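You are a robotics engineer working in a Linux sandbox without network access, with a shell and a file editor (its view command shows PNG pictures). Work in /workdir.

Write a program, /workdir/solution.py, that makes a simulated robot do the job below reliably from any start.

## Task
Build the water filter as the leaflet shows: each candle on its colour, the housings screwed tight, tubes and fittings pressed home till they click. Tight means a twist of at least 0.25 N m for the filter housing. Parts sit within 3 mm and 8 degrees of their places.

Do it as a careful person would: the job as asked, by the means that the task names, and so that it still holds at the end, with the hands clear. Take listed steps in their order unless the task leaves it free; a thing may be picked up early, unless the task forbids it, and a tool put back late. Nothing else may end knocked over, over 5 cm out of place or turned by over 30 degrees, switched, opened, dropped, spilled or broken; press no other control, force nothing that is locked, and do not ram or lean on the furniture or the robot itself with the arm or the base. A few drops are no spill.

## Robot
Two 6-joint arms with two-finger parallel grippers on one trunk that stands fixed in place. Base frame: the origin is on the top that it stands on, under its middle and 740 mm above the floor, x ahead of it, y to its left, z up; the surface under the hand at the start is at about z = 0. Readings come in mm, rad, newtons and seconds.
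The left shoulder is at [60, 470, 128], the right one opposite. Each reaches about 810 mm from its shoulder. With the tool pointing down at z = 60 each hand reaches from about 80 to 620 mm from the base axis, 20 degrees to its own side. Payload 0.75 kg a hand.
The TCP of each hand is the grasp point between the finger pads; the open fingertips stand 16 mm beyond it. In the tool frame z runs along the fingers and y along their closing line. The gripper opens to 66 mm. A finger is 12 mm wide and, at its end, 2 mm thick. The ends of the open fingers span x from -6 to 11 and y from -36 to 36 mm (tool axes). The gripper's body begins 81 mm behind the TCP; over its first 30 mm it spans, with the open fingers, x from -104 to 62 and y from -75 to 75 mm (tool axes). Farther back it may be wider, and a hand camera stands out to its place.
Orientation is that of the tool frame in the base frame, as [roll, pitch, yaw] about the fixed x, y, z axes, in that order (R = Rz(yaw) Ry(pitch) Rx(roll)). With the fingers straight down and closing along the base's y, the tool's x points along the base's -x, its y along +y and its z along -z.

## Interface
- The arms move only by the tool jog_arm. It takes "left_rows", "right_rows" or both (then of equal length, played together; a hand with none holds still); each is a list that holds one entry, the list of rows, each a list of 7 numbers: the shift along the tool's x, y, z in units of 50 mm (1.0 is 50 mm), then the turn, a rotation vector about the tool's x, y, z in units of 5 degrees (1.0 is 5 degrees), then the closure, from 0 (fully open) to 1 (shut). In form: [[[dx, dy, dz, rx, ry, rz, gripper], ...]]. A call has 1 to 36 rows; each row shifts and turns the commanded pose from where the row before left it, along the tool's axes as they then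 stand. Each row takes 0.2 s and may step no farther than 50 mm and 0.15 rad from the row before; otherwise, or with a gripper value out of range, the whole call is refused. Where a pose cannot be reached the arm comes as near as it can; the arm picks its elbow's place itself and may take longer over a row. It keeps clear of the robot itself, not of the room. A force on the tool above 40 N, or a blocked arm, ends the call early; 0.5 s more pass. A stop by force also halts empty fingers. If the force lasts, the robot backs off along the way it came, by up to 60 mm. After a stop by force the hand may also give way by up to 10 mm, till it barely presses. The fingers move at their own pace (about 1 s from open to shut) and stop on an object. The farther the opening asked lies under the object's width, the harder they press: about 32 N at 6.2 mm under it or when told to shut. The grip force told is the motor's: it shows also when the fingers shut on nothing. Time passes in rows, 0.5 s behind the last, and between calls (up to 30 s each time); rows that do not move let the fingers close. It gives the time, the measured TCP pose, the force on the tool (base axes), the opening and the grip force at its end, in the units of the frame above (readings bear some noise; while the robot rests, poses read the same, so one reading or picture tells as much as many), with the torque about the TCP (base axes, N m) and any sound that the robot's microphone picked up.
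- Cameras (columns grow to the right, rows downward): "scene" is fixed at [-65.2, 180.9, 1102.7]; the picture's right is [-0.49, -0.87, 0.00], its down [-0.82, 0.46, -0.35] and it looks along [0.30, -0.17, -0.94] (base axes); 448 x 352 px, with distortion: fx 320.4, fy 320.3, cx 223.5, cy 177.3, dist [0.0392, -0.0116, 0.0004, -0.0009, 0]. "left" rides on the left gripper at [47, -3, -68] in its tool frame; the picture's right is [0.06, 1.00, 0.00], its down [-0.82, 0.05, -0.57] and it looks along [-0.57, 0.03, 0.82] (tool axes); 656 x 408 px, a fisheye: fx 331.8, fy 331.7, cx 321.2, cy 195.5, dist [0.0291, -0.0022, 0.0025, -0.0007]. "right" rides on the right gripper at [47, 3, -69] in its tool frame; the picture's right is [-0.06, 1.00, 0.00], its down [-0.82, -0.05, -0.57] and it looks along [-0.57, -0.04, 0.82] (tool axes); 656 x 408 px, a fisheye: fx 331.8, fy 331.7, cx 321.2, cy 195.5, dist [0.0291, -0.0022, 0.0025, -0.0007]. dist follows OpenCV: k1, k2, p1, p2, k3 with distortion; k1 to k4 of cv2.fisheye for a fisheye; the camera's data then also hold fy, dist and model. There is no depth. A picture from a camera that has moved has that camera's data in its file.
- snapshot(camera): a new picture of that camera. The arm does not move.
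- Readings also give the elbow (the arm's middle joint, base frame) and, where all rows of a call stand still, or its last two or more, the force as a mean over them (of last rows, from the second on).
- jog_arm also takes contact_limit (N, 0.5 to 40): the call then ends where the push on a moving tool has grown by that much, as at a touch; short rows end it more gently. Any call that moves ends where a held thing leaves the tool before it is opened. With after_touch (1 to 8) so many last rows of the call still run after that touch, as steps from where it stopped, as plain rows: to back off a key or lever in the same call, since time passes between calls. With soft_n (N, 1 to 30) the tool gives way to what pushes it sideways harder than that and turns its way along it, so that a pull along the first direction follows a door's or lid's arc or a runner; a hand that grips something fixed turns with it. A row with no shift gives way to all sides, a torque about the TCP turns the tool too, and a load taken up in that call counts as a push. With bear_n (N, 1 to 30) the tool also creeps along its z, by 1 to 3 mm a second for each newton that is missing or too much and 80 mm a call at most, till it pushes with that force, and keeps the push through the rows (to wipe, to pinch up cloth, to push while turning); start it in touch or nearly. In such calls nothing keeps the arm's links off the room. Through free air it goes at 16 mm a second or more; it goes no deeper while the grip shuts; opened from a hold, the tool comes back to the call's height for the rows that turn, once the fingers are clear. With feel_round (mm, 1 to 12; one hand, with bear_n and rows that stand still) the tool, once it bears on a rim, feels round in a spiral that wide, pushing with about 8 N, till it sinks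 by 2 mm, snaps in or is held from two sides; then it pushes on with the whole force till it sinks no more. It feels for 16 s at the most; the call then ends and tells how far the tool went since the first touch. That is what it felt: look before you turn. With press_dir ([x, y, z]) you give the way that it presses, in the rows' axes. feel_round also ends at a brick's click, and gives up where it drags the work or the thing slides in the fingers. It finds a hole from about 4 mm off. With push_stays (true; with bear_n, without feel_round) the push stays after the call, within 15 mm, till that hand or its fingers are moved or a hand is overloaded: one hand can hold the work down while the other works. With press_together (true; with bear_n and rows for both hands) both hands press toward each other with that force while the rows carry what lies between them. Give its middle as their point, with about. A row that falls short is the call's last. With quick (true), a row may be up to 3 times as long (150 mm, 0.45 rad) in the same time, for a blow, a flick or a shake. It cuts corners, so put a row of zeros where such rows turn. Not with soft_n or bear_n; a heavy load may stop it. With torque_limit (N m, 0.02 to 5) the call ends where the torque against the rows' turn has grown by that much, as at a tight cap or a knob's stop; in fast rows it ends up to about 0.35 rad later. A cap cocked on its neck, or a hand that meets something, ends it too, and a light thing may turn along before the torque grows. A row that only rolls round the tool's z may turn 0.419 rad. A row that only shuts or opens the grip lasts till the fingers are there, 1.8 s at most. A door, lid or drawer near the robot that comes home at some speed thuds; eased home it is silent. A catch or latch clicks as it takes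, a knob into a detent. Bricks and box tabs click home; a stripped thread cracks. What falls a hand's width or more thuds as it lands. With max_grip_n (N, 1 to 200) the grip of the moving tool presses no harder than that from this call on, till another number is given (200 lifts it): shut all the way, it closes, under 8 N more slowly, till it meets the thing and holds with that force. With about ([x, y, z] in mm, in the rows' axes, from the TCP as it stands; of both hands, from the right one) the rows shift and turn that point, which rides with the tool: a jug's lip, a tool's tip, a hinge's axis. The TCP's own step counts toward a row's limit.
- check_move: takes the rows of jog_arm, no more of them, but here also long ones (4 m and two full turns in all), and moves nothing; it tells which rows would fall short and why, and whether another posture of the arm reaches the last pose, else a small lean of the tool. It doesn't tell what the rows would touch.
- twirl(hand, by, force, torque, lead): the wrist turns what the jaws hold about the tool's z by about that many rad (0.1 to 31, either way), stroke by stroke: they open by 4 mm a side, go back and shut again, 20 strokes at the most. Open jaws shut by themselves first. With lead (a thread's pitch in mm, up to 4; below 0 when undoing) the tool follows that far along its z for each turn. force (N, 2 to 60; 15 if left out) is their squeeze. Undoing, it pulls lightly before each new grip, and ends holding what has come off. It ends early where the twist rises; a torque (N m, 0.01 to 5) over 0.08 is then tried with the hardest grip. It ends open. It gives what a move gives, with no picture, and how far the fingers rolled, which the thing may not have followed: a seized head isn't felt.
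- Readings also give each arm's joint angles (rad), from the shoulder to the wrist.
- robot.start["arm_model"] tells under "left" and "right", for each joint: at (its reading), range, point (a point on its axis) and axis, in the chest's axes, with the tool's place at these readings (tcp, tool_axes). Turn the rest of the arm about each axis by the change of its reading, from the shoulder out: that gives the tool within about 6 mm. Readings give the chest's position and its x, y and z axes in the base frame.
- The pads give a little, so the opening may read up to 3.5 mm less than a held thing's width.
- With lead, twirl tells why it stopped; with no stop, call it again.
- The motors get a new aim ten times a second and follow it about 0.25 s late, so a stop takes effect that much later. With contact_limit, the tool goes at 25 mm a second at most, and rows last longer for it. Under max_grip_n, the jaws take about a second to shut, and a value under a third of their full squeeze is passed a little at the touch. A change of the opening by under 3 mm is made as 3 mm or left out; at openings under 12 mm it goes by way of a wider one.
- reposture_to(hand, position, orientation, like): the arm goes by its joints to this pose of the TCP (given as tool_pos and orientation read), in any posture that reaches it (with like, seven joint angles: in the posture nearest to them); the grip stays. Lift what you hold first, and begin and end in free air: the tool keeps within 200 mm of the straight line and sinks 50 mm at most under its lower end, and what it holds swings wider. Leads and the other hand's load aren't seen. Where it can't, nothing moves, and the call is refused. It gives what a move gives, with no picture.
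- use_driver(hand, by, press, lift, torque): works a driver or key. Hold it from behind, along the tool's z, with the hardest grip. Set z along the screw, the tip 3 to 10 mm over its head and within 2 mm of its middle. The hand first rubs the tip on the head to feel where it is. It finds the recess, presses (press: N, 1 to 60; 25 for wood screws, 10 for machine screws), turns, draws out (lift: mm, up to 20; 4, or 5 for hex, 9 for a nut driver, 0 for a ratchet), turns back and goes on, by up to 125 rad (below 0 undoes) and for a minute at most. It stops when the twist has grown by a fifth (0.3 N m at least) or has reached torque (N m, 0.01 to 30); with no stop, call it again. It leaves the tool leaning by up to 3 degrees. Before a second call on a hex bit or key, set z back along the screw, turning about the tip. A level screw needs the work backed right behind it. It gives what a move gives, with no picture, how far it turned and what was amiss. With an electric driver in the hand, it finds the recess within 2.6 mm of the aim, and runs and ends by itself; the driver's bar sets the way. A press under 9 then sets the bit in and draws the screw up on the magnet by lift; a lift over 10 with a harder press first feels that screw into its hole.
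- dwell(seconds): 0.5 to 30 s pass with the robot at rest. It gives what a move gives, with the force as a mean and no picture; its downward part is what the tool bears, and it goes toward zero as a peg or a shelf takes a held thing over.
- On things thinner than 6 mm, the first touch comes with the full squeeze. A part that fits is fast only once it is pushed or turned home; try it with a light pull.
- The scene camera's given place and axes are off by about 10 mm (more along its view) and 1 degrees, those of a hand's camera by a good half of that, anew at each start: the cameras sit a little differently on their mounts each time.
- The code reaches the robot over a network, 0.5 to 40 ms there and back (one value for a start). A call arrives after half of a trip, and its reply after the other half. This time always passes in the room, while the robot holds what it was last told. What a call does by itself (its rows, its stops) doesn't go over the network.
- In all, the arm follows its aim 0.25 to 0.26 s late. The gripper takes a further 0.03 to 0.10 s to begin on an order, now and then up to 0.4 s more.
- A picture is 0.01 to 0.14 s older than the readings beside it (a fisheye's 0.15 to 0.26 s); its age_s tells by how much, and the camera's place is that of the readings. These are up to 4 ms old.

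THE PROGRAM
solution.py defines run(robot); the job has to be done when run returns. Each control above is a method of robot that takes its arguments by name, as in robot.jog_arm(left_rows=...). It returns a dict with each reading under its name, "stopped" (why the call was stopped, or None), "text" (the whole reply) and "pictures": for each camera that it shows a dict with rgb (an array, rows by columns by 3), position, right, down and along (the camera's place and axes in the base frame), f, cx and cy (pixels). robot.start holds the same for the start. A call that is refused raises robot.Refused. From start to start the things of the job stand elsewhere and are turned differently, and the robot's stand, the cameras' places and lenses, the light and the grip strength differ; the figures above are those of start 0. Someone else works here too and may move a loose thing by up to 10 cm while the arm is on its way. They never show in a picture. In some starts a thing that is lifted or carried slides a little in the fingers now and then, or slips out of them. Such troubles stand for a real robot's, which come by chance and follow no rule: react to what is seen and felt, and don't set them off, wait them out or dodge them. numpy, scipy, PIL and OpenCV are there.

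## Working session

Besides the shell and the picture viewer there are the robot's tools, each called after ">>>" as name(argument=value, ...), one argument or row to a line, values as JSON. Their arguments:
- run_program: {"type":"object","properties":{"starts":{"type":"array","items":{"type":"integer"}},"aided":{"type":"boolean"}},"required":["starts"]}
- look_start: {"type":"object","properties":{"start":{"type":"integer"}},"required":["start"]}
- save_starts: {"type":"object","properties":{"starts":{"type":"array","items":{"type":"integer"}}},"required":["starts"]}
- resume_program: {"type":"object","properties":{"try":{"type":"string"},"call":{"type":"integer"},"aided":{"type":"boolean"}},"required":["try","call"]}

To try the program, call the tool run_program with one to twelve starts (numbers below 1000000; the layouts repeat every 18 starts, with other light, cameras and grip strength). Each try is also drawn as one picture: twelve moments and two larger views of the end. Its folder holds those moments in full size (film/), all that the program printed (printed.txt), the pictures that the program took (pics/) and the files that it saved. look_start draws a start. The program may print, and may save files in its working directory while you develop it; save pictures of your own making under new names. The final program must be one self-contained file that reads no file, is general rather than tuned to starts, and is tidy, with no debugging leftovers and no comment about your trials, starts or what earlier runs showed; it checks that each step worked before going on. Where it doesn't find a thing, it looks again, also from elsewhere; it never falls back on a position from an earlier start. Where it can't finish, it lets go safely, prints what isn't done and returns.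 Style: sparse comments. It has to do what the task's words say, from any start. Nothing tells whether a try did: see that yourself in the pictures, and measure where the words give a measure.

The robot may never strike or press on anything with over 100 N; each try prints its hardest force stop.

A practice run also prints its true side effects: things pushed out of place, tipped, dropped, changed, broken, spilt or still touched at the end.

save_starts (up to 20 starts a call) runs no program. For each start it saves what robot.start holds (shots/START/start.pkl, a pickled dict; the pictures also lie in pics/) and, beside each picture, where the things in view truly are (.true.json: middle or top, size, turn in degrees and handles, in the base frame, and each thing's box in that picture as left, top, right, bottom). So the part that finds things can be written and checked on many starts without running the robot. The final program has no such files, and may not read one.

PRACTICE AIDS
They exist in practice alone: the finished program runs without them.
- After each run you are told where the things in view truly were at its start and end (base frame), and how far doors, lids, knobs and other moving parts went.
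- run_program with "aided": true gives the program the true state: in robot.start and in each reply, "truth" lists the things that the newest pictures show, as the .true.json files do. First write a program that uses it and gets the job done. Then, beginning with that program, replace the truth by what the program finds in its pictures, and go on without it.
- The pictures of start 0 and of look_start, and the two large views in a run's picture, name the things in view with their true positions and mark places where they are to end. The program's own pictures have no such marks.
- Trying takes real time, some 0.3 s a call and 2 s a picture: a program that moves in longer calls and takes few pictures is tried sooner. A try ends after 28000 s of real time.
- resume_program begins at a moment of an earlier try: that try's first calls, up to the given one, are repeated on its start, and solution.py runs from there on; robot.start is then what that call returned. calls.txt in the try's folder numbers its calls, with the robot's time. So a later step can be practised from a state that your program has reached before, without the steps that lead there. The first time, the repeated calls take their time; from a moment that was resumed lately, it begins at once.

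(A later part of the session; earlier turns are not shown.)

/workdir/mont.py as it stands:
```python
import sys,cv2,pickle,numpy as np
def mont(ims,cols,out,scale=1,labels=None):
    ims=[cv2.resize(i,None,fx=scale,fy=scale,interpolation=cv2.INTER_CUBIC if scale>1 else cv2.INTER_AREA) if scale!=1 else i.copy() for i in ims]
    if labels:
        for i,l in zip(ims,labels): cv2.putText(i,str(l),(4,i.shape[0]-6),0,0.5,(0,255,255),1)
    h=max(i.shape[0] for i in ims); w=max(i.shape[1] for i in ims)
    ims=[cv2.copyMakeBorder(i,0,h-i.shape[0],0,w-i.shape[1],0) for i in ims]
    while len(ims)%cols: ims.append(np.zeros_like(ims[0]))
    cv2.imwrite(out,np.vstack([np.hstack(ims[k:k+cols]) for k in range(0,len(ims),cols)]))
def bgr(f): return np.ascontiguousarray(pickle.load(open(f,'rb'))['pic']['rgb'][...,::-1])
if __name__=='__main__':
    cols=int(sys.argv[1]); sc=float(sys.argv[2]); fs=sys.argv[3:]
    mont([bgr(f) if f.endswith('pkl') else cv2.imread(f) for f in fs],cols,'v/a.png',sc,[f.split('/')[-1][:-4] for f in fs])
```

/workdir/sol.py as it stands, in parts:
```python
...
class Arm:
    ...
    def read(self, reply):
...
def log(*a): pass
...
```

>>> run_program(
  starts=[21,23,26,27,28,24],
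  aided=true,
)

```text
start 21: the program ran to its end; ended at 2186 s after 1569 calls; force stops 1, the hardest at 49 N; side effects: none; picture: runs/025_start21/film.png
truly, at the start (base frame, mm): sealing ring middle [233.0, -511.0, 18.0], turned -89.0 degrees; sediment candle middle [367.0, -129.0, 38.0], turned -78.0 degrees; candle bung middle [110.0, -594.0, 14.0], turned -88.0 degrees; sealing ring middle [321.0, -510.0, 18.0], turned -89.0 degrees; carbon candle middle [378.0, 0.0, 38.0], turned -85.0 degrees; candle bung middle [168.0, -592.0, 14.0], turned -88.0 degrees; sealing ring middle [409.0, -508.0, 18.0], turned -89.0 degrees; mineral candle middle [440.0, -130.0, 38.0], turned -69.0 degrees; candle bung middle [226.0, -590.0, 14.0], turned -88.0 degrees; filter housing middle [419.0, -222.0, 50.0], turned -108.0 degrees; filter housing middle [411.0, -320.0, 50.0], turned -66.0 degrees; filter housing middle [406.0, -429.0, 50.0], turned -89.0 degrees; link tube middle [161.0, 108.0, 32.0], turned -88.0 degrees; link tube middle [211.0, 110.0, 32.0], turned -88.0 degrees; inlet elbow middle [304.0, 97.0, 25.0], turned -88.0 degrees; pressure gauge middle [267.0, 138.0, 26.0], turned -88.0 degrees
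truly, at the end (base frame, mm): sealing ring middle [272.0, -299.0, 32.0], turned -49.0 degrees; sediment candle middle [277.0, -118.0, 82.0], turned -61.0 degrees; candle bung middle [277.0, -118.0, 120.0], turned -18.0 degrees; sealing ring middle [274.0, -209.0, 32.0], turned -42.0 degrees; carbon candle middle [160.0, -596.0, 51.0], turned -107.0 degrees; candle bung middle [161.0, -596.0, 90.0], turned -71.0 degrees; sealing ring middle [277.0, -118.0, 32.0], turned -43.0 degrees; mineral candle middle [272.0, -298.0, 82.0], turned -72.0 degrees; candle bung middle [272.0, -298.0, 120.0], turned -107.0 degrees; filter housing middle [276.0, -119.0, 84.0], turned -85.0 degrees; filter housing middle [272.0, -298.0, 84.0], turned -46.0 degrees; filter housing middle [274.0, -208.0, 84.0], turned -44.0 degrees; link tube middle [203.0, -272.0, 35.0], turned -82.0 degrees; link tube middle [208.0, -163.0, 57.0], turned -91.0 degrees; inlet elbow middle [278.0, -54.0, 52.0], turned -91.0 degrees; pressure gauge middle [210.0, -87.0, 51.0], turned -94.0 degrees

start 23: the program ran to its end; ended at 1583 s after 1173 calls; force stops 2, the hardest at 40 N; side effects: none; picture: runs/025_start23/film.png
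truly, at the start (base frame, mm): sealing ring middle [293.0, -440.0, 18.0], turned -84.0 degrees; sediment candle middle [453.0, -64.0, 38.0], turned -83.0 degrees; candle bung middle [252.0, -543.0, 14.0], turned -72.0 degrees; sealing ring middle [381.0, -430.0, 18.0], turned -84.0 degrees; carbon candle middle [429.0, 81.0, 38.0], turned -58.0 degrees; candle bung middle [307.0, -525.0, 14.0], turned -72.0 degrees; sealing ring middle [468.0, -421.0, 18.0], turned -84.0 degrees; mineral candle middle [437.0, -1.0, 38.0], turned -68.0 degrees; candle bung middle [362.0, -508.0, 14.0], turned -72.0 degrees; filter housing middle [423.0, -158.0, 50.0], turned -69.0 degrees; filter housing middle [467.0, -249.0, 50.0], turned -95.0 degrees; filter housing middle [458.0, -341.0, 50.0], turned -94.0 degrees; link tube middle [285.0, 169.0, 32.0], turned -87.0 degrees; link tube middle [335.0, 171.0, 32.0], turned -87.0 degrees; inlet elbow middle [429.0, 159.0, 25.0], turned -87.0 degrees; pressure gauge middle [391.0, 199.0, 26.0], turned -87.0 degrees
truly, at the end (base frame, mm): sealing ring middle [334.0, -243.0, 32.0], turned -40.0 degrees; sediment candle middle [316.0, -64.0, 82.0], turned -100.0 degrees; candle bung middle [316.0, -64.0, 120.0], turned 169.0 degrees; sealing ring middle [316.0, -64.0, 32.0], turned -55.0 degrees; carbon candle middle [325.0, -153.0, 82.0], turned -52.0 degrees; candle bung middle [325.0, -153.0, 120.0], turned -127.0 degrees; sealing ring middle [324.0, -154.0, 32.0], turned -25.0 degrees; mineral candle middle [333.0, -243.0, 82.0], turned -79.0 degrees; candle bung middle [333.0, -243.0, 120.0], turned -98.0 degrees; filter housing middle [325.0, -154.0, 84.0], turned -65.0 degrees; filter housing middle [316.0, -64.0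, 84.0], turned -92.0 degrees; filter housing middle [334.0, -243.0, 84.0], turned -57.0 degrees; link tube middle [262.0, -206.0, 57.0], turned -84.0 degrees; link tube middle [253.0, -116.0, 57.0], turned -83.0 degrees; inlet elbow middle [434.0, 144.0, 25.0], turned -89.0 degrees; pressure gauge middle [246.0, -41.0, 51.0], turned -86.0 degrees

start 26: the program ran to its end; ended at 1538 s after 1196 calls; force stops 2, the hardest at 40 N; side effects: none; picture: runs/025_start26/film.png
truly, at the start (base frame, mm): sealing ring middle [220.0, -461.0, 18.0], turned -91.0 degrees; sediment candle middle [408.0, -128.0, 38.0], turned -97.0 degrees; candle bung middle [168.0, -583.0, 14.0], turned -73.0 degrees; sealing ring middle [308.0, -462.0, 18.0], turned -91.0 degrees; carbon candle middle [391.0, 46.0, 38.0], turned -103.0 degrees; candle bung middle [224.0, -566.0, 14.0], turned -73.0 degrees; sealing ring middle [396.0, -464.0, 18.0], turned -91.0 degrees; mineral candle middle [415.0, -71.0, 38.0], turned -92.0 degrees; candle bung middle [279.0, -549.0, 14.0], turned -73.0 degrees; filter housing middle [401.0, -204.0, 50.0], turned -98.0 degrees; filter housing middle [404.0, -311.0, 50.0], turned -83.0 degrees; filter housing middle [404.0, -392.0, 50.0], turned -91.0 degrees; link tube middle [121.0, 56.0, 32.0], turned -71.0 degrees; link tube middle [168.0, 72.0, 32.0], turned -71.0 degrees; inlet elbow middle [261.0, 87.0, 25.0], turned -71.0 degrees; pressure gauge middle [214.0, 115.0, 26.0], turned -71.0 degrees
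truly, at the end (base frame, mm): sealing ring middle [304.0, -199.0, 32.0], turned -61.0 degrees; sediment candle middle [308.0, -108.0, 82.0], turned -110.0 degrees; candle bung middle [223.0, -566.0, 14.0], turned -73.0 degrees; sealing ring middle [299.0, -288.0, 32.0], turned -81.0 degrees; carbon candle middle [303.0, -199.0, 82.0], turned -125.0 degrees; candle bung middle [303.0, -199.0, 120.0], turned -74.0 degrees; sealing ring middle [308.0, -109.0, 32.0], turned -63.0 degrees; mineral candle middle [298.0, -288.0, 82.0], turned -109.0 degrees; candle bung middle [298.0, -288.0, 120.0], turned -76.0 degrees; filter housing middle [308.0, -109.0, 84.0], turned 137.0 degrees; filter housing middle [299.0, -288.0, 84.0], turned -73.0 degrees; filter housing middle [304.0, -199.0, 84.0], turned -101.0 degrees; link tube middle [226.0, -229.0, 57.0], turned -93.0 degrees; link tube middle [239.0, -151.0, 57.0], turned -93.0 degrees; inlet elbow middle [276.0, 42.0, 25.0], turned -78.0 degrees; pressure gauge middle [243.0, -75.0, 51.0], turned -94.0 degrees

start 27: the program ran to its end; ended at 2146 s after 1565 calls; force stops 2, the hardest at 40 N; side effects: none; picture: runs/025_start27/film.png
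truly, at the start (base frame, mm): sealing ring middle [198.0, -441.0, 18.0], turned -88.0 degrees; sediment candle middle [456.0, -116.0, 38.0], turned -92.0 degrees; candle bung middle [269.0, -547.0, 14.0], turned -81.0 degrees; sealing ring middle [286.0, -439.0, 18.0], turned -88.0 degrees; carbon candle middle [423.0, 31.0, 38.0], turned -100.0 degrees; candle bung middle [326.0, -538.0, 14.0], turned -81.0 degrees; sealing ring middle [374.0, -436.0, 18.0], turned -88.0 degrees; mineral candle middle [391.0, -33.0, 38.0], turned -78.0 degrees; candle bung middle [384.0, -529.0, 14.0], turned -81.0 degrees; filter housing middle [470.0, -181.0, 50.0], turned -85.0 degrees; filter housing middle [423.0, -264.0, 50.0], turned -84.0 degrees; filter housing middle [454.0, -375.0, 50.0], turned -86.0 degrees; link tube middle [214.0, 156.0, 32.0], turned -97.0 degrees; link tube middle [263.0, 149.0, 32.0], turned -97.0 degrees; inlet elbow middle [353.0, 121.0, 25.0], turned -97.0 degrees; pressure gauge middle [323.0, 167.0, 26.0], turned -97.0 degrees
truly, at the end (base frame, mm): sealing ring middle [304.0, -270.0, 32.0], turned -76.0 degrees; sediment candle middle [305.0, -90.0, 82.0], turned -122.0 degrees; candle bung middle [306.0, -89.0, 120.0], turned 14.0 degrees; sealing ring middle [305.0, -180.0, 32.0], turned -70.0 degrees; carbon candle middle [305.0, -180.0, 82.0], turned -103.0 degrees; candle bung middle [305.0, -180.0, 121.0], turned -99.0 degrees; sealing ring middle [305.0, -90.0, 32.0], turned -57.0 degrees; mineral candle middle [370.0, 36.0, 19.0], turned 83.0 degrees; candle bung middle [307.0, -260.0, 62.0], turned -65.0 degrees; filter housing middle [305.0, -180.0, 84.0], turned -74.0 degrees; filter housing middle [305.0, -90.0, 84.0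], turned -59.0 degrees; filter housing middle [304.0, -270.0, 84.0], turned 154.0 degrees; link tube middle [238.0, -135.0, 57.0], turned -91.0 degrees; link tube middle [237.0, -225.0, 57.0], turned -90.0 degrees; inlet elbow middle [367.0, 107.0, 25.0], turned -101.0 degrees; pressure gauge middle [239.0, -60.0, 51.0], turned -92.0 degrees

start 28: the program ran to its end; ended at 1702 s after 1258 calls; force stops 0; side effects: none; picture: runs/025_start28/film.png
truly, at the start (base frame, mm): sealing ring middle [273.0, -441.0, 18.0], turned -93.0 degrees; sediment candle middle [376.0, -103.0, 38.0], turned -91.0 degrees; candle bung middle [176.0, -562.0, 14.0], turned -88.0 degrees; sealing ring middle [361.0, -446.0, 18.0], turned -93.0 degrees; carbon candle middle [384.0, -26.0, 38.0], turned -68.0 degrees; candle bung middle [234.0, -560.0, 14.0], turned -88.0 degrees; sealing ring middle [449.0, -451.0, 18.0], turned -93.0 degrees; mineral candle middle [449.0, -76.0, 38.0], turned -82.0 degrees; candle bung middle [292.0, -558.0, 14.0], turned -88.0 degrees; filter housing middle [403.0, -174.0, 50.0], turned -74.0 degrees; filter housing middle [415.0, -267.0, 50.0], turned -91.0 degrees; filter housing middle [424.0, -349.0, 50.0], turned -82.0 degrees; link tube middle [294.0, 125.0, 32.0], turned -75.0 degrees; link tube middle [342.0, 138.0, 32.0], turned -75.0 degrees; inlet elbow middle [437.0, 146.0, 25.0], turned -75.0 degrees; pressure gauge middle [391.0, 177.0, 26.0], turned -75.0 degrees
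truly, at the end (base frame, mm): sealing ring middle [311.0, -262.0, 32.0], turned -71.0 degrees; sediment candle middle [298.0, -82.0, 82.0], turned -114.0 degrees; candle bung middle [298.0, -81.0, 120.0], turned -177.0 degrees; sealing ring middle [305.0, -172.0, 32.0], turned -53.0 degrees; carbon candle middle [304.0, -173.0, 82.0], turned -77.0 degrees; candle bung middle [304.0, -173.0, 120.0], turned -111.0 degrees; sealing ring middle [298.0, -82.0, 32.0], turned -55.0 degrees; mineral candle middle [311.0, -262.0, 82.0], turned -80.0 degrees; candle bung middle [311.0, -262.0, 120.0], turned -115.0 degrees; filter housing middle [298.0, -82.0, 84.0], turned -81.0 degrees; filter housing middle [305.0, -172.0, 84.0], turned -113.0 degrees; filter housing middle [311.0, -262.0, 84.0], turned -50.0 degrees; link tube middle [241.0, -222.0, 57.0], turned -86.0 degrees; link tube middle [235.0, -132.0, 57.0], turned -86.0 degrees; inlet elbow middle [294.0, -17.0, 51.0], turned -84.0 degrees; pressure gauge middle [229.0, -57.0, 51.0], turned -87.0 degrees

start 24: the program ran to its end; ended at 1451 s after 1093 calls; force stops 0; side effects: none; picture: runs/025_start24/film.png
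truly, at the start (base frame, mm): sealing ring middle [277.0, -460.0, 18.0], turned -84.0 degrees; sediment candle middle [381.0, -113.0, 38.0], turned -82.0 degrees; candle bung middle [191.0, -537.0, 14.0], turned -84.0 degrees; sealing ring middle [365.0, -451.0, 18.0], turned -84.0 degrees; carbon candle middle [374.0, 44.0, 38.0], turned -123.0 degrees; candle bung middle [249.0, -531.0, 14.0], turned -84.0 degrees; sealing ring middle [453.0, -443.0, 18.0], turned -84.0 degrees; mineral candle middle [390.0, -42.0, 38.0], turned -73.0 degrees; candle bung middle [306.0, -525.0, 14.0], turned -84.0 degrees; filter housing middle [410.0, -183.0, 50.0], turned -83.0 degrees; filter housing middle [412.0, -263.0, 50.0], turned -90.0 degrees; filter housing middle [417.0, -367.0, 50.0], turned -79.0 degrees; link tube middle [84.0, 80.0, 32.0], turned -90.0 degrees; link tube middle [134.0, 79.0, 32.0], turned -90.0 degrees; inlet elbow middle [227.0, 62.0, 25.0], turned -90.0 degrees; pressure gauge middle [191.0, 104.0, 26.0], turned -90.0 degrees
truly, at the end (base frame, mm): sealing ring middle [309.0, -259.0, 32.0], turned -37.0 degrees; sediment candle middle [294.0, -80.0, 82.0], turned -87.0 degrees; candle bung middle [293.0, -80.0, 120.0], turned -138.0 degrees; sealing ring middle [294.0, -80.0, 32.0], turned -56.0 degrees; carbon candle middle [301.0, -169.0, 82.0], turned -150.0 degrees; candle bung middle [302.0, -169.0, 120.0], turned -69.0 degrees; sealing ring middle [301.0, -170.0, 32.0], turned -28.0 degrees; mineral candle middle [309.0, -259.0, 82.0], turned -85.0 degrees; candle bung middle [309.0, -258.0, 120.0], turned -101.0 degrees; filter housing middle [301.0, -169.0, 84.0], turned -71.0 degrees; filter housing middle [294.0, -80.0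, 84.0], turned -75.0 degrees; filter housing middle [309.0, -259.0, 84.0], turned -50.0 degrees; link tube middle [229.0, -117.0, 57.0], turned -86.0 degrees; link tube middle [238.0, -220.0, 57.0], turned -85.0 degrees; inlet elbow middle [227.0, 62.0, 25.0], turned -89.0 degrees; pressure gauge middle [225.0, -55.0, 51.0], turned -89.0 degrees
```

```bash
cd /workdir; for d in runs/025_*; do echo "## $d"; grep -h "TROUBLE\|FAILED\|END\|slide\|Error\|tight way\|thud" $d/log.txt | tr -s ' ' | cut -c1-150; done
```

```text
## runs/025_start21
===== slide [99.98 1.79 0. ]
 TROUBLE 426 the bung does not go in TRUE [273.0, -210.0] z[127.0, 146.0] tilt 4 yaw -85.0
 TROUBLE 478 the bung does not go in TRUE [274.0, -205.0] z[128.0, 150.0] tilt 9 yaw -75.0
 TROUBLE 538 the bung does not go in TRUE [271.0, -209.0] z[128.0, 150.0] tilt 8 yaw -76.0
FAILED install ('bung', 0, 0.0) the bung could not be fitted
 TROUBLE 889 the tube is not in its place TRUE [203.0, -272.0] z[30.0, 40.0] tilt 90 yaw -82.0
 TROUBLE 915 the tube is not where it was TRUE [203.0, -272.0] z[30.0, 40.0] tilt 90 yaw -82.0
 TROUBLE 1005 no tube is found TRUE [211.0, 109.0] z[5.0, 60.0] tilt 0 yaw -88.0
FAILED install ('tube', -66.9, -45) the tube could not be fitted
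FAILED pass_spout () the spout is not in the fingers
 TROUBLE 1168 no elbow is found TRUE [304.0, 96.0] z[3.0, 47.0] tilt 6 yaw -91.0
 TROUBLE 1211 no elbow is found TRUE [304.0, 96.0] z[3.0, 47.0] tilt 6 yaw -91.0
 TROUBLE 1287 the elbow is not in its place TRUE [278.0, -54.0] z[31.0, 72.0] tilt 0 yaw -91.0
FAILED install ('elbow', 0, 147.9) the elbow could not be fitted
 TROUBLE 1380 no spout is found 
 TROUBLE 1454 no spout is found 
 TROUBLE 1528 no spout is found 
FAILED install ('spout', 0, -147.9) the spout could not be fitted
END 1569 2185.6
## runs/025_start23
 TROUBLE 222 there is no clear way for the right arm TRUE [427.0, 80.0] z[15.0, 90.0] tilt 1 yaw -58.0
===== slide [0. 0. 0.]
FAILED pass_spout () the spout is not where it was
 TROUBLE 825 the hand does not get to the elbow TRUE [425.0, 159.0] z[4.0, 47.0] tilt 4 yaw -87.0
 TROUBLE 837 the hand does not get to the elbow TRUE [432.0, 157.0] z[5.0, 49.0] tilt 5 yaw -85.0
 TROUBLE 848 the elbow is not where it was TRUE [440.0, 157.0] z[10.0, 55.0] tilt 9 yaw -88.0
FAILED install ('elbow', 0, 147.9) the elbow could not be fitted
 TROUBLE 941 no spout is found 
 TROUBLE 1014 no spout is found 
 TROUBLE 1087 no spout is found 
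FAILED install ('spout', 0, -147.9) the spout could not be fitted
FAILED install ('knob', -66.9, -120) the knob could not be fitted
END 1173 1583.0
## runs/025_start24
===== slide [19.9 1.99 0. ]
 TROUBLE 716 the tube is not in its place TRUE [229.0, -117.0] z[30.0, 85.0] tilt 0 yaw -86.0
 TROUBLE 724 the tube is not where it was TRUE [229.0, -117.0] z[30.0, 85.0] tilt 0 yaw -86.0
 TROUBLE 735 the tube is not where it was TRUE [229.0, -117.0] z[30.0, 85.0] tilt 0 yaw -86.0
FAILED install ('tube', -66.9, 45) the tube could not be fitted
FAILED pass_spout () the spout is not where it was
 TROUBLE 841 the elbow is not where it was TRUE [227.0, 62.0] z[4.0, 47.0] tilt 4 yaw -89.0
 TROUBLE 852 the elbow is not where it was TRUE [227.0, 62.0] z[4.0, 47.0] tilt 4 yaw -89.0
 TROUBLE 863 the elbow is not where it was TRUE [227.0, 62.0] z[4.0, 47.0] tilt 4 yaw -89.0
FAILED install ('elbow', 0, 147.9) the elbow could not be fitted
 TROUBLE 888 the spout is not in its place 
 TROUBLE 979 no spout is found 
 TROUBLE 1053 no spout is found 
FAILED install ('spout', 0, -147.9) the spout could not be fitted
 TROUBLE 1065 the knob is not where it was 
 TROUBLE 1076 the knob is not where it was 
 TROUBLE 1087 the knob is not where it was 
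FAILED install ('knob', -66.9, -120) the knob could not be fitted
END 1093 1450.7
## runs/025_start26
FAILED install ('ring', 0, 90.0) the ring could not be fitted
===== slide [57.36 17.6 0. ]
FAILED free_bungs () the bung is not where it was
 TROUBLE 376 the bung cannot be reached TRUE [168.0, -583.0] z[5.0, 22.0] tilt 0 yaw -73.0
 TROUBLE 382 the bung cannot be reached TRUE [168.0, -583.0] z[5.0, 22.0] tilt 0 yaw -73.0
 TROUBLE 389 the bung cannot be reached TRUE [168.0, -583.0] z[5.0, 22.0] tilt 0 yaw -73.0
FAILED install ('bung', 0, 90.0) the bung could not be fitted
 TROUBLE 744 the tube is not in its place TRUE [226.0, -229.0] z[30.0, 85.0] tilt 0 yaw -93.0
 TROUBLE 755 the tube is not where it was TRUE [226.0, -229.0] z[30.0, 85.0] tilt 0 yaw -93.0
 TROUBLE 769 the tube is not where it was TRUE [226.0, -229.0] z[30.0, 85.0] tilt 0 yaw -93.0
FAILED install ('tube', -66.9, -45) the tube could not be fitted
 TROUBLE 806 the tube is not in its place TRUE [239.0, -151.0] z[30.0, 85.0] tilt 0 yaw -93.0
 TROUBLE 820 the tube is not where it was TRUE [239.0, -151.0] z[30.0, 85.0] tilt 0 yaw -93.0
 TROUBLE 837 the tube is not where it was TRUE [239.0, -151.0] z[30.0, 85.0] tilt 0 yaw -93.0
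FAILED install ('tube', -66.9, 45) the tube could not be fitted
FAILED pass_spout () the spout is not where it was
 TROUBLE 897 the left arm was stopped TRUE [270.0, 52.0] z[5.0, 49.0] tilt 7 yaw -74.0
 TROUBLE 908 the elbow is not where it was TRUE [272.0, 46.0] z[3.0, 47.0] tilt 5 yaw -76.0
 TROUBLE 917 the left arm was stopped TRUE [276.0, 42.0] z[3.0, 47.0] tilt 5 yaw -78.0
FAILED install ('elbow', 0, 147.9) the elbow could not be fitted
 TROUBLE 1010 no spout is found 
 TROUBLE 1083 no spout is found 
 TROUBLE 1156 no spout is found 
FAILED install ('spout', 0, -147.9) the spout could not be fitted
 TROUBLE 1168 the knob is not where it was 
 TROUBLE 1179 the knob is not where it was 
 TROUBLE 1190 the knob is not where it was 
FAILED install ('knob', -66.9, -120) the knob could not be fitted
END 1196 1538.4
## runs/025_start27
FAILED install ('ring', 0, 90.0) the ring could not be fitted
 TROUBLE 322 the right arm met something on its way TRUE [373.0, 64.0] z[-5.0, 43.0] tilt 90 yaw 83.0
 TROUBLE 411 no green candle is found TRUE [370.0, 36.0] z[-6.0, 44.0] tilt 90 yaw 83.0
 TROUBLE 484 no green candle is found TRUE [370.0, 36.0] z[-6.0, 44.0] tilt 90 yaw 83.0
FAILED install ('green candle', 0, -90.0) the green candle could not be fitted
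===== slide [0. 0. 0.]
 TROUBLE 612 the bung is not in its place TRUE [325.0, -248.0] z[56.0, 73.0] tilt 0 yaw -74.0
 TROUBLE 702 no bung is found TRUE [314.0, -70.0] z[111.0, 128.0] tilt 0 yaw 17.0
 TROUBLE 775 no bung is found TRUE [314.0, -70.0] z[111.0, 128.0] tilt 0 yaw 17.0
FAILED install ('bung', 0, -90.0) the bung could not be fitted
 TROUBLE 1047 the tube is not in the fingers TRUE [263.0, 149.0] z[5.0, 60.0] tilt 0 yaw -97.0
 TROUBLE 1103 the hand does not get to the tube TRUE [214.0, 153.0] z[5.0, 60.0] tilt 0 yaw -97.0
FAILED pass_spout () the spout is not where it was
 TROUBLE 1193 the hand does not get to the elbow TRUE [356.0, 119.0] z[5.0, 48.0] tilt 4 yaw -96.0
 TROUBLE 1205 the hand does not get to the elbow TRUE [368.0, 116.0] z[3.0, 47.0] tilt 5 yaw -98.0
 TROUBLE 1216 the elbow is not where it was TRUE [367.0, 112.0] z[3.0, 47.0] tilt 5 yaw -99.0
FAILED install ('elbow', 0, 147.9) the elbow could not be fitted
 TROUBLE 1309 no spout is found TRUE [435.0, 120.0] z[1.0, 172.0] tilt 4 yaw 59.0
 TROUBLE 1382 no spout is found TRUE [435.0, 120.0] z[1.0, 172.0] tilt 4 yaw 59.0
 TROUBLE 1455 no spout is found TRUE [435.0, 120.0] z[1.0, 172.0] tilt 4 yaw 59.0
FAILED install ('spout', 0, -147.9) the spout could not be fitted
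 TROUBLE 1526 the knob does not go in 
 TROUBLE 1554 the head is not where it was 
 TROUBLE 1559 the head is not where it was 
FAILED install ('knob', -66.9, -120) the knob could not be fitted
END 1565 2146.1
## runs/025_start28
FAILED install ('ring', 0, 0.0) the ring could not be fitted
===== slide [120. 0.11 0. ]
 TROUBLE 566 the housing does not get down to its thread TRUE [307.0, -173.0] z[46.0, 149.0] tilt 2 yaw -107.0
 TROUBLE 585 the housing does not get down to its thread TRUE [305.0, -171.0] z[47.0, 148.0] tilt 1 yaw -107.0
FAILED pass_spout () the spout is not in the fingers
 TROUBLE 885 the elbow is not where it was TRUE [433.0, 149.0] z[4.0, 47.0] tilt 4 yaw -74.0
 tight way -2.9084606762200975
 TROUBLE 926 the elbow is not in its place TRUE [294.0, -17.0] z[30.0, 71.0] tilt 0 yaw -84.0
 TROUBLE 985 no elbow is found TRUE [294.0, -17.0] z[30.0, 71.0] tilt 0 yaw -84.0
FAILED install ('elbow', 0, 147.9) the elbow could not be fitted
 tight way -1.4169635037157349
 TROUBLE 1076 no spout is found 
 TROUBLE 1149 no spout is found 
 TROUBLE 1222 no spout is found 
FAILED install ('spout', 0, -147.9) the spout could not be fitted
END 1258 1701.7
```

```bash
cd /workdir; for d in runs/025_*; do echo "## $d"; grep -h "AFTER ring" $d/log.txt | tr -s ' ' | sed 's/TRUE \[[^]]*\]//; s/yaw.*//' | cut -c12-150; done; sed -n 2,24p runs/025_start26/log.txt | tr -s ' ' | cut -c1-130
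```

```text
## runs/025_start21
 96 [ 0.48 -0.23 8.56 14.6 0.98 0.14] 76 88  z[31.0, 50.0] tilt 15 
 113 [ 0.02 0.01 0.2 -0.63 -0.03 -0.08] 48 69  z[30.0, 34.0] tilt 0 
 142 [ 0.72 0.48 0.24 -0.89 0.1 0.21] 49 69  z[30.0, 34.0] tilt 0 
 172 [ 0.58 0.19 0.02 -0.51 0.17 0.24] 48 68  z[30.0, 34.0] tilt 0 
## runs/025_start23
 90 [-0.44 -0.64 0.38 1.09 -0.12 0. ] 50 69  z[30.0, 34.0] tilt 0 
 120 [-0.54 0.01 7.3 -0.65 8.85 -0.01] 74 81  z[33.0, 46.0] tilt 9 
 138 [-0.14 0.86 0.17 0.49 1.03 -0.01] 54 67  z[30.0, 34.0] tilt 0 
 175 [-0.13 -0.4 0.11 0.98 -0.66 0. ] 53 70  z[30.0, 34.0] tilt 0 
## runs/025_start24
 97 [-0.37 -0.26 0.11 1.08 -0.21 -0. ] 48 70  z[30.0, 34.0] tilt 0 
 126 [-0.7 -0.34 0.16 1.11 -0.56 0. ] 51 69  z[30.0, 34.0] tilt 0 
 157 [-0.42 -0.57 -0.1 1.37 -0.78 0.01] 50 69  z[30.0, 34.0] tilt 0 
## runs/025_start26
 95 [ -0.15 -0.11 8.08 -11.52 0.32 -0.01] 74 85  z[32.0, 48.0] tilt 12 
 111 [ -0.57 -0.07 9.2 0.83 -11.58 0.12] 100 120  z[31.0, 50.0] tilt 14 
 129 [ -0.26 -0.25 8.63 -2.47 -13.8 -0.37] 93 97  z[31.0, 51.0] tilt 14 
 162 [ 0.05 0.35 8.49 -15.87 4.95 -0.18] 79 86  z[28.0, 53.0] tilt 17 
 180 [ 0.03 -0.03 -0.02 0.18 0.65 -0. ] 52 68  z[30.0, 34.0] tilt 0 
 205 [ 0.83 -0.85 9.12 9.64 16.37 0.23] 68 84  z[28.0, 54.0] tilt 19 
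 221 [-0.23 -0.51 -0.09 2.14 -0.33 0.02] 47 68  z[30.0, 34.0] tilt 0 
## runs/025_start27
 99 [-0.45 -0.39 8.58 13.49 -5.94 -0.02] 71 90  z[28.0, 53.0] tilt 17 
 117 [-0.28 -0.21 8.59 15.39 -5.59 0.02] 82 97  z[28.0, 53.0] tilt 17 
 135 [-0.31 -0.28 9. 16.08 -5.92 0.02] 89 98  z[28.0, 54.0] tilt 18 
 171 [ 0.13 0.34 8.89 -12.47 12.75 -0.06] 73 82  z[27.0, 55.0] tilt 18 
 185 [-0.18 0.23 8.92 -7.17 -6.24 -0.13] 104 120  z[30.0, 52.0] tilt 14 
 197 [-0.29 0.01 -0.34 1.45 -1.76 -0.01] 52 66  z[30.0, 34.0] tilt 0 
 229 [-0.32 -0.6 0.01 0.91 0.18 0. ] 52 69  z[30.0, 34.0] tilt 0 
## runs/025_start28
 94 [ 0.6 0.3 0.04 -1.19 -0.35 -0.07] 50 69  z[30.0, 34.0] tilt 0 
 123 [-0.11 -0.71 8.74 17.13 -5.1 -0.06] 80 88  z[28.0, 54.0] tilt 18 
 134 [ 0.06 -0.39 8.12 14.78 -6.53 -0.02] 86 97  z[28.0, 53.0] tilt 17 
 152 [ 0.05 -0.46 8.29 15.06 -6.47 -0.09] 87 99  z[28.0, 53.0] tilt 17 
 184 [-0.04 -0.76 8.89 17.08 -6.87 -0.29] 80 88  z[29.0, 53.0] tilt 19 
 197 [ 0.47 -0.04 0.28 -0.33 -0.49 -0.24] 51 68  z[30.0, 34.0] tilt 0 
===== ring right 61 70.6
 plan ('right', 0, 30, 0, 0, (3.75, 26.1), 7.7, 2.1)
 track 67 [ 0.28 -0.38 0.85 0.04 -0.06 0. ] 91 98
 track 70 [-0.12 0.13 -0.03 -0.04 0.05 0. ] 85 87
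 at [-0.58 -0.52 -0.43 -0.19 0.37 -0.21]
 width 3.5 15.4
 hand 79 [-0.17 -0.33 0.58 0.2 0.21 0.68] 65 66
 head [ 0.2 0.02 0.11 -0.13 -0.08 0.03] 93 125
 hook 80 [ 0.71 2.48 18.5 -5.49 -0.24 -0.43] [ 0.02 -1. 0. ] [1. 0.6 3.4]
 hook 85 [ 0.24 2.13 11.71 -6.11 -0.28 -0.42] [ 0.02 -1. 0. ] [-0.1 0.4 15.1]
 hook 90 [ 0.07 1.78 11.65 -6.03 -0.03 0.17] [ 0.02 -1. 0. ] [-3.6 1.3 8. ]
 head [ 0.04 -0.7 -0.14 -0.01 -0.01 0.01] 125 146
 AFTER ring 95 [ -0.15 -0.11 8.08 -11.52 0.32 -0.01] 74 85 TRUE [308.0, -99.0] z[32.0, 48.0] tilt 12 yaw -61.0 
 head [ 0.1 -0.9 -0.1 -0.01 -0.03 0.08] 131 144
 head [-0.07 -0.73 -0.2 -0. 0. 0.05] 134 155
 AFTER ring 111 [ -0.57 -0.07 9.2 0.83 -11.58 0.12] 100 120 TRUE [308.0, -100.0] z[31.0, 50.0] tilt 14 yaw -59.0 
 head [ 0.54 -0.86 0.18 -0.04 -0.18 -0.11] 98 163
 head [-1.31 -2.21 0.08 -0.06 -0.18 0.25] 98 167
 AFTER ring 129 [ -0.26 -0.25 8.63 -2.47 -13.8 -0.37] 93 97 TRUE [305.0, -101.0] z[31.0, 51.0] tilt 14 yaw -58.0 
FAILED install ('ring', 0, 90.0) the ring could not be fitted
STATE 132
===== ring right 132 139.9
 #136 t=146 check_move ['every row is in reach']
```

```bash
cd /workdir && cat > /tmp/a.py <<'E'
import glob,re,numpy as np
np.set_printoptions(precision=1,suppress=True)
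V=lambda l:[np.array(x.split(),float) for x in re.findall(r'\[([-\d. e]+)\]',l)]
for f in sorted(glob.glob('/workdir/runs/025_*/log.txt')):
    for b in open(f).read().split('===== ')[1:]:
        if not b.startswith('ring'): continue
        L=b.split('\n'); h=[V(l) for l in L if l.startswith(' hook')]; a=[V(l) for l in L if 'AFTER' in l][0]; at=[V(l) for l in L if l.startswith(' at')][0]; hd=[V(l) for l in L if l.startswith(' hand')][0]
        p,g,F=h[-1]; print(f[-10:-8],'ok ' if a[0][2]<3 else 'BAD','pull %.1f side %.1f z %.1f tilt %.1f'%(p[:3]@g,np.cross(p[:3],g)[2],p[2],np.hypot(*p[3:5])),'Fz',h[1][2][2],F[2],'Fpull %.1f'%(F@g),'at z',at[0][2],'hand',hd[0][2:5])
E
python3 /tmp/a.py; grep -n -A30 "===== bung" runs/025_start21/log.txt | sed -n 20,42p | tr -s ' ' | cut -c1-150; grep -A12 "===== green" runs/025_start27/log.txt | tr -s ' ' | cut -c1-200; grep -A8 "===== black" runs/025_start23/log.txt | tr -s ' ' | cut -c1-200
```

```text
21 BAD pull -1.1 side 0.6 z 10.9 tilt 5.8 Fz 10.3 6.8 Fpull 9.6 at z -1.63 hand [ 0.5 -0.5 -0.1]
21 ok  pull 0.7 side 0.3 z 12.1 tilt 6.0 Fz 3.5 -1.5 Fpull 5.4 at z -0.5 hand [-0.  -0.1  0.5]
21 ok  pull 0.7 side -0.2 z 12.7 tilt 6.0 Fz 3.9 4.4 Fpull 5.7 at z 0.66 hand [-0.3 -0.3  0.1]
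23 ok  pull 0.4 side 0.3 z 11.9 tilt 6.2 Fz 0.5 -0.8 Fpull 10.0 at z -0.35 hand [-0.7 -0.3  0.1]
23 BAD pull 0.5 side -0.1 z 12.9 tilt 5.7 Fz 1.8 0.5 Fpull -9.1 at z 0.49 hand [ 0.2 -0.2  0. ]
23 ok  pull 0.9 side 0.1 z 10.1 tilt 6.1 Fz 6.6 4.8 Fpull -1.1 at z -1.05 hand [0.3 0.4 0.5]
24 ok  pull 1.0 side -0.1 z 10.3 tilt 6.3 Fz 6.3 1.1 Fpull -7.8 at z -0.93 hand [ 0.2 -0.4  0.2]
24 ok  pull 0.5 side 0.2 z 12.6 tilt 6.0 Fz 2.3 0.0 Fpull 6.0 at z -0.44 hand [-0.1  0.4  0.5]
24 ok  pull -0.9 side -0.7 z 12.6 tilt 6.0 Fz 5.7 6.0 Fpull -2.5 at z -0.24 hand [-1.1 -1.7  0.5]
26 BAD pull -1.8 side -0.1 z 11.7 tilt 6.0 Fz 15.1 8.0 Fpull -1.4 at z -0.43 hand [0.6 0.2 0.2]
26 BAD pull 0.2 side -0.2 z 12.4 tilt 5.9 Fz 3.7 4.5 Fpull -7.0 at z -0.1 hand [-0.5 -0.8  0.6]
26 BAD pull 0.4 side 0.4 z 12.0 tilt 6.1 Fz 3.8 2.1 Fpull -3.5 at z -0.51 hand [-0.7 -1.   0.3]
27 BAD pull 1.4 side 0.5 z 11.1 tilt 6.3 Fz 6.5 2.1 Fpull -7.1 at z -0.1 hand [ 0.3 -0.4  0.3]
27 BAD pull 0.2 side 0.4 z 12.5 tilt 6.0 Fz 3.2 -1.1 Fpull -4.7 at z 0.4 hand [-0.4 -0.5  0.7]
27 ok  pull 0.6 side -0.1 z 13.1 tilt 6.1 Fz 3.5 -1.2 Fpull -4.6 at z 0.36 hand [-0.9 -0.4  0.4]
28 ok  pull 0.5 side 0.3 z 12.0 tilt 6.2 Fz 4.5 1.3 Fpull 4.6 at z 0.42 hand [ 0.1 -0.1  0. ]
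28 BAD pull 0.2 side 0.1 z 12.4 tilt 5.9 Fz 4.5 7.4 Fpull 8.6 at z -0.09 hand [-1.  -0.8  0.1]
28 BAD pull 0.5 side -0.4 z 10.9 tilt 6.4 Fz 6.6 5.4 Fpull -0.3 at z -0.64 hand [ 0.  -0.2  0.3]
131- AFTER bung 349 [ 0.65 -0.04 -0.56 -0.47 -0.02 -0.35] 70 70 TRUE [278.0, -116.0] z[111.0, 128.0] tilt 0 yaw -17.0 
132-STATE 350
133:===== bung right 350 400.7
134- plan ('right', 60, 60, -15, 0, (3.75, 0), 1.0, 10.8)
135- track 356 [-0.59 -0.02 -0.34 -0.01 0.01 0. ] 57 70
136- track 359 [-0.24 -0.27 -0.36 0.01 -0.01 0. ] 60 70
137- at [ 0.04 0.45 0.04 -0.36 -0.42 0.03]
138- width 22.4 32.6
139- hand 368 [-1. 0.03 2.18 0.01 -1.66 0. ] 30 47
140- head [ 2.18 -3.37 -0.08 -0.04 -0.06 -0.02] 116 150
141- over 376 [ 1.32 -0.19 11.38 0.33 -0.08 -0.17]
142- in [ 1.24 -0.2 5.66 0.53 -0.32 -0.19] [ 1.8 2.4 12.3]
143- #378 t=447 jog_arm ['the right tool went since the first touch: [0.0, 3.5, -4.3]']
144- felt [ 1.08 3.2 1.39 0.14 -0.46 -0.54] [-2.5 -7.5 11.7]
145- hand 380 [-0.15 0.06 0.73 0.01 -0.94 -0.01] 35 47
146- seen [ 1.27 3.89 0.74 0.95 -0.94 -0.54] TRUE [277.0, -204.0] z[112.0, 132.0] tilt 5 yaw -93.0
147- hand 384 [-0.08 -0.03 0.47 0.02 -0.91 0. ] 33 47
148- head [ 1.96 -3.71 0.06 -0.01 -0.05 -0.01] 114 144
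149- over 392 [ 1.06 -0.51 11.55 -0.25 0.08 -0.12]
150- in [ 2.51 2.77 10.79 1.21 -0.94 -0.13] [ 3.1 0.9 21.8]
151- #394 t=476 jog_arm ['the right tool went since the first touch: [0.6, 1.9, -2.9]']
152- felt [ 2.7 4.24 8.14 0.07 -0.88 -2.27] [ 2.5 -2.8 13.4]
153- hand 396 [ 0.31 -0.02 -1.59 0.02 0.48 0. ] 38 46
===== green candle right 309 311.0
 plan ('right', 60, 30, 10, 0, (3.75, 0), 1.2, 0.0)
 track 315 [-0.41 1.02 -0.34 -0.01 0.03 -0. ] 128 137
 track 318 [-0.5 0.27 -0.41 -0.08 0.16 -0. ] 104 137
 at [ 0.04 0.18 -0.29 -0.4 0.17 -0.22]
 width 37.0 33.4
 #322 t=326 jog_arm stopped in row 5 (right hand): the held thing left the tool []
 TROUBLE 322 the right arm met something on its way TRUE [373.0, 64.0] z[-5.0, 43.0] tilt 90 yaw 83.0
 not seen 327 [396.29 -49.04]
 not seen 330 [316.29 -49.04]
 not seen 333 [476.29 -49.04]
 not seen 336 [396.29 30.96]
 not seen 339 [ 396.29 -129.04]
===== black candle right 210 229.4
 plan ('right', 60, 60, 30, 0, (3.75, 0), 6.0, 0.7)
 track 216 [-1.7 0.99 0.43 0.14 -0.15 -0. ] 106 119
 track 219 [-0.44 0.18 0.23 0.05 0.06 -0. ] 81 120
 at [ 0.82 0.37 -0.09 -0.42 0.12 -0.11]
 width 36.0 32.3
 TROUBLE 222 there is no clear way for the right arm TRUE [427.0, 80.0] z[15.0, 90.0] tilt 1 yaw -58.0
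 hand 227 [ 1.06 -0.07 -0.06 0.06 0.25 -0.1 ] 61 91
 head [-2.33 -3.12 -0.39 0.01 -0.07 -0.2 ] 57 78
```

```bash
cd /workdir
sed -n '319,323p' runs/025_start27/calls.txt; python3 off.py 025_start27 2 318 327 336 333
```

```text
319 320.9 s jog_arm
320 322.2 s jog_arm
321 323.8 s jog_arm
322 325.5 s jog_arm
323 327.2 s jog_arm
```

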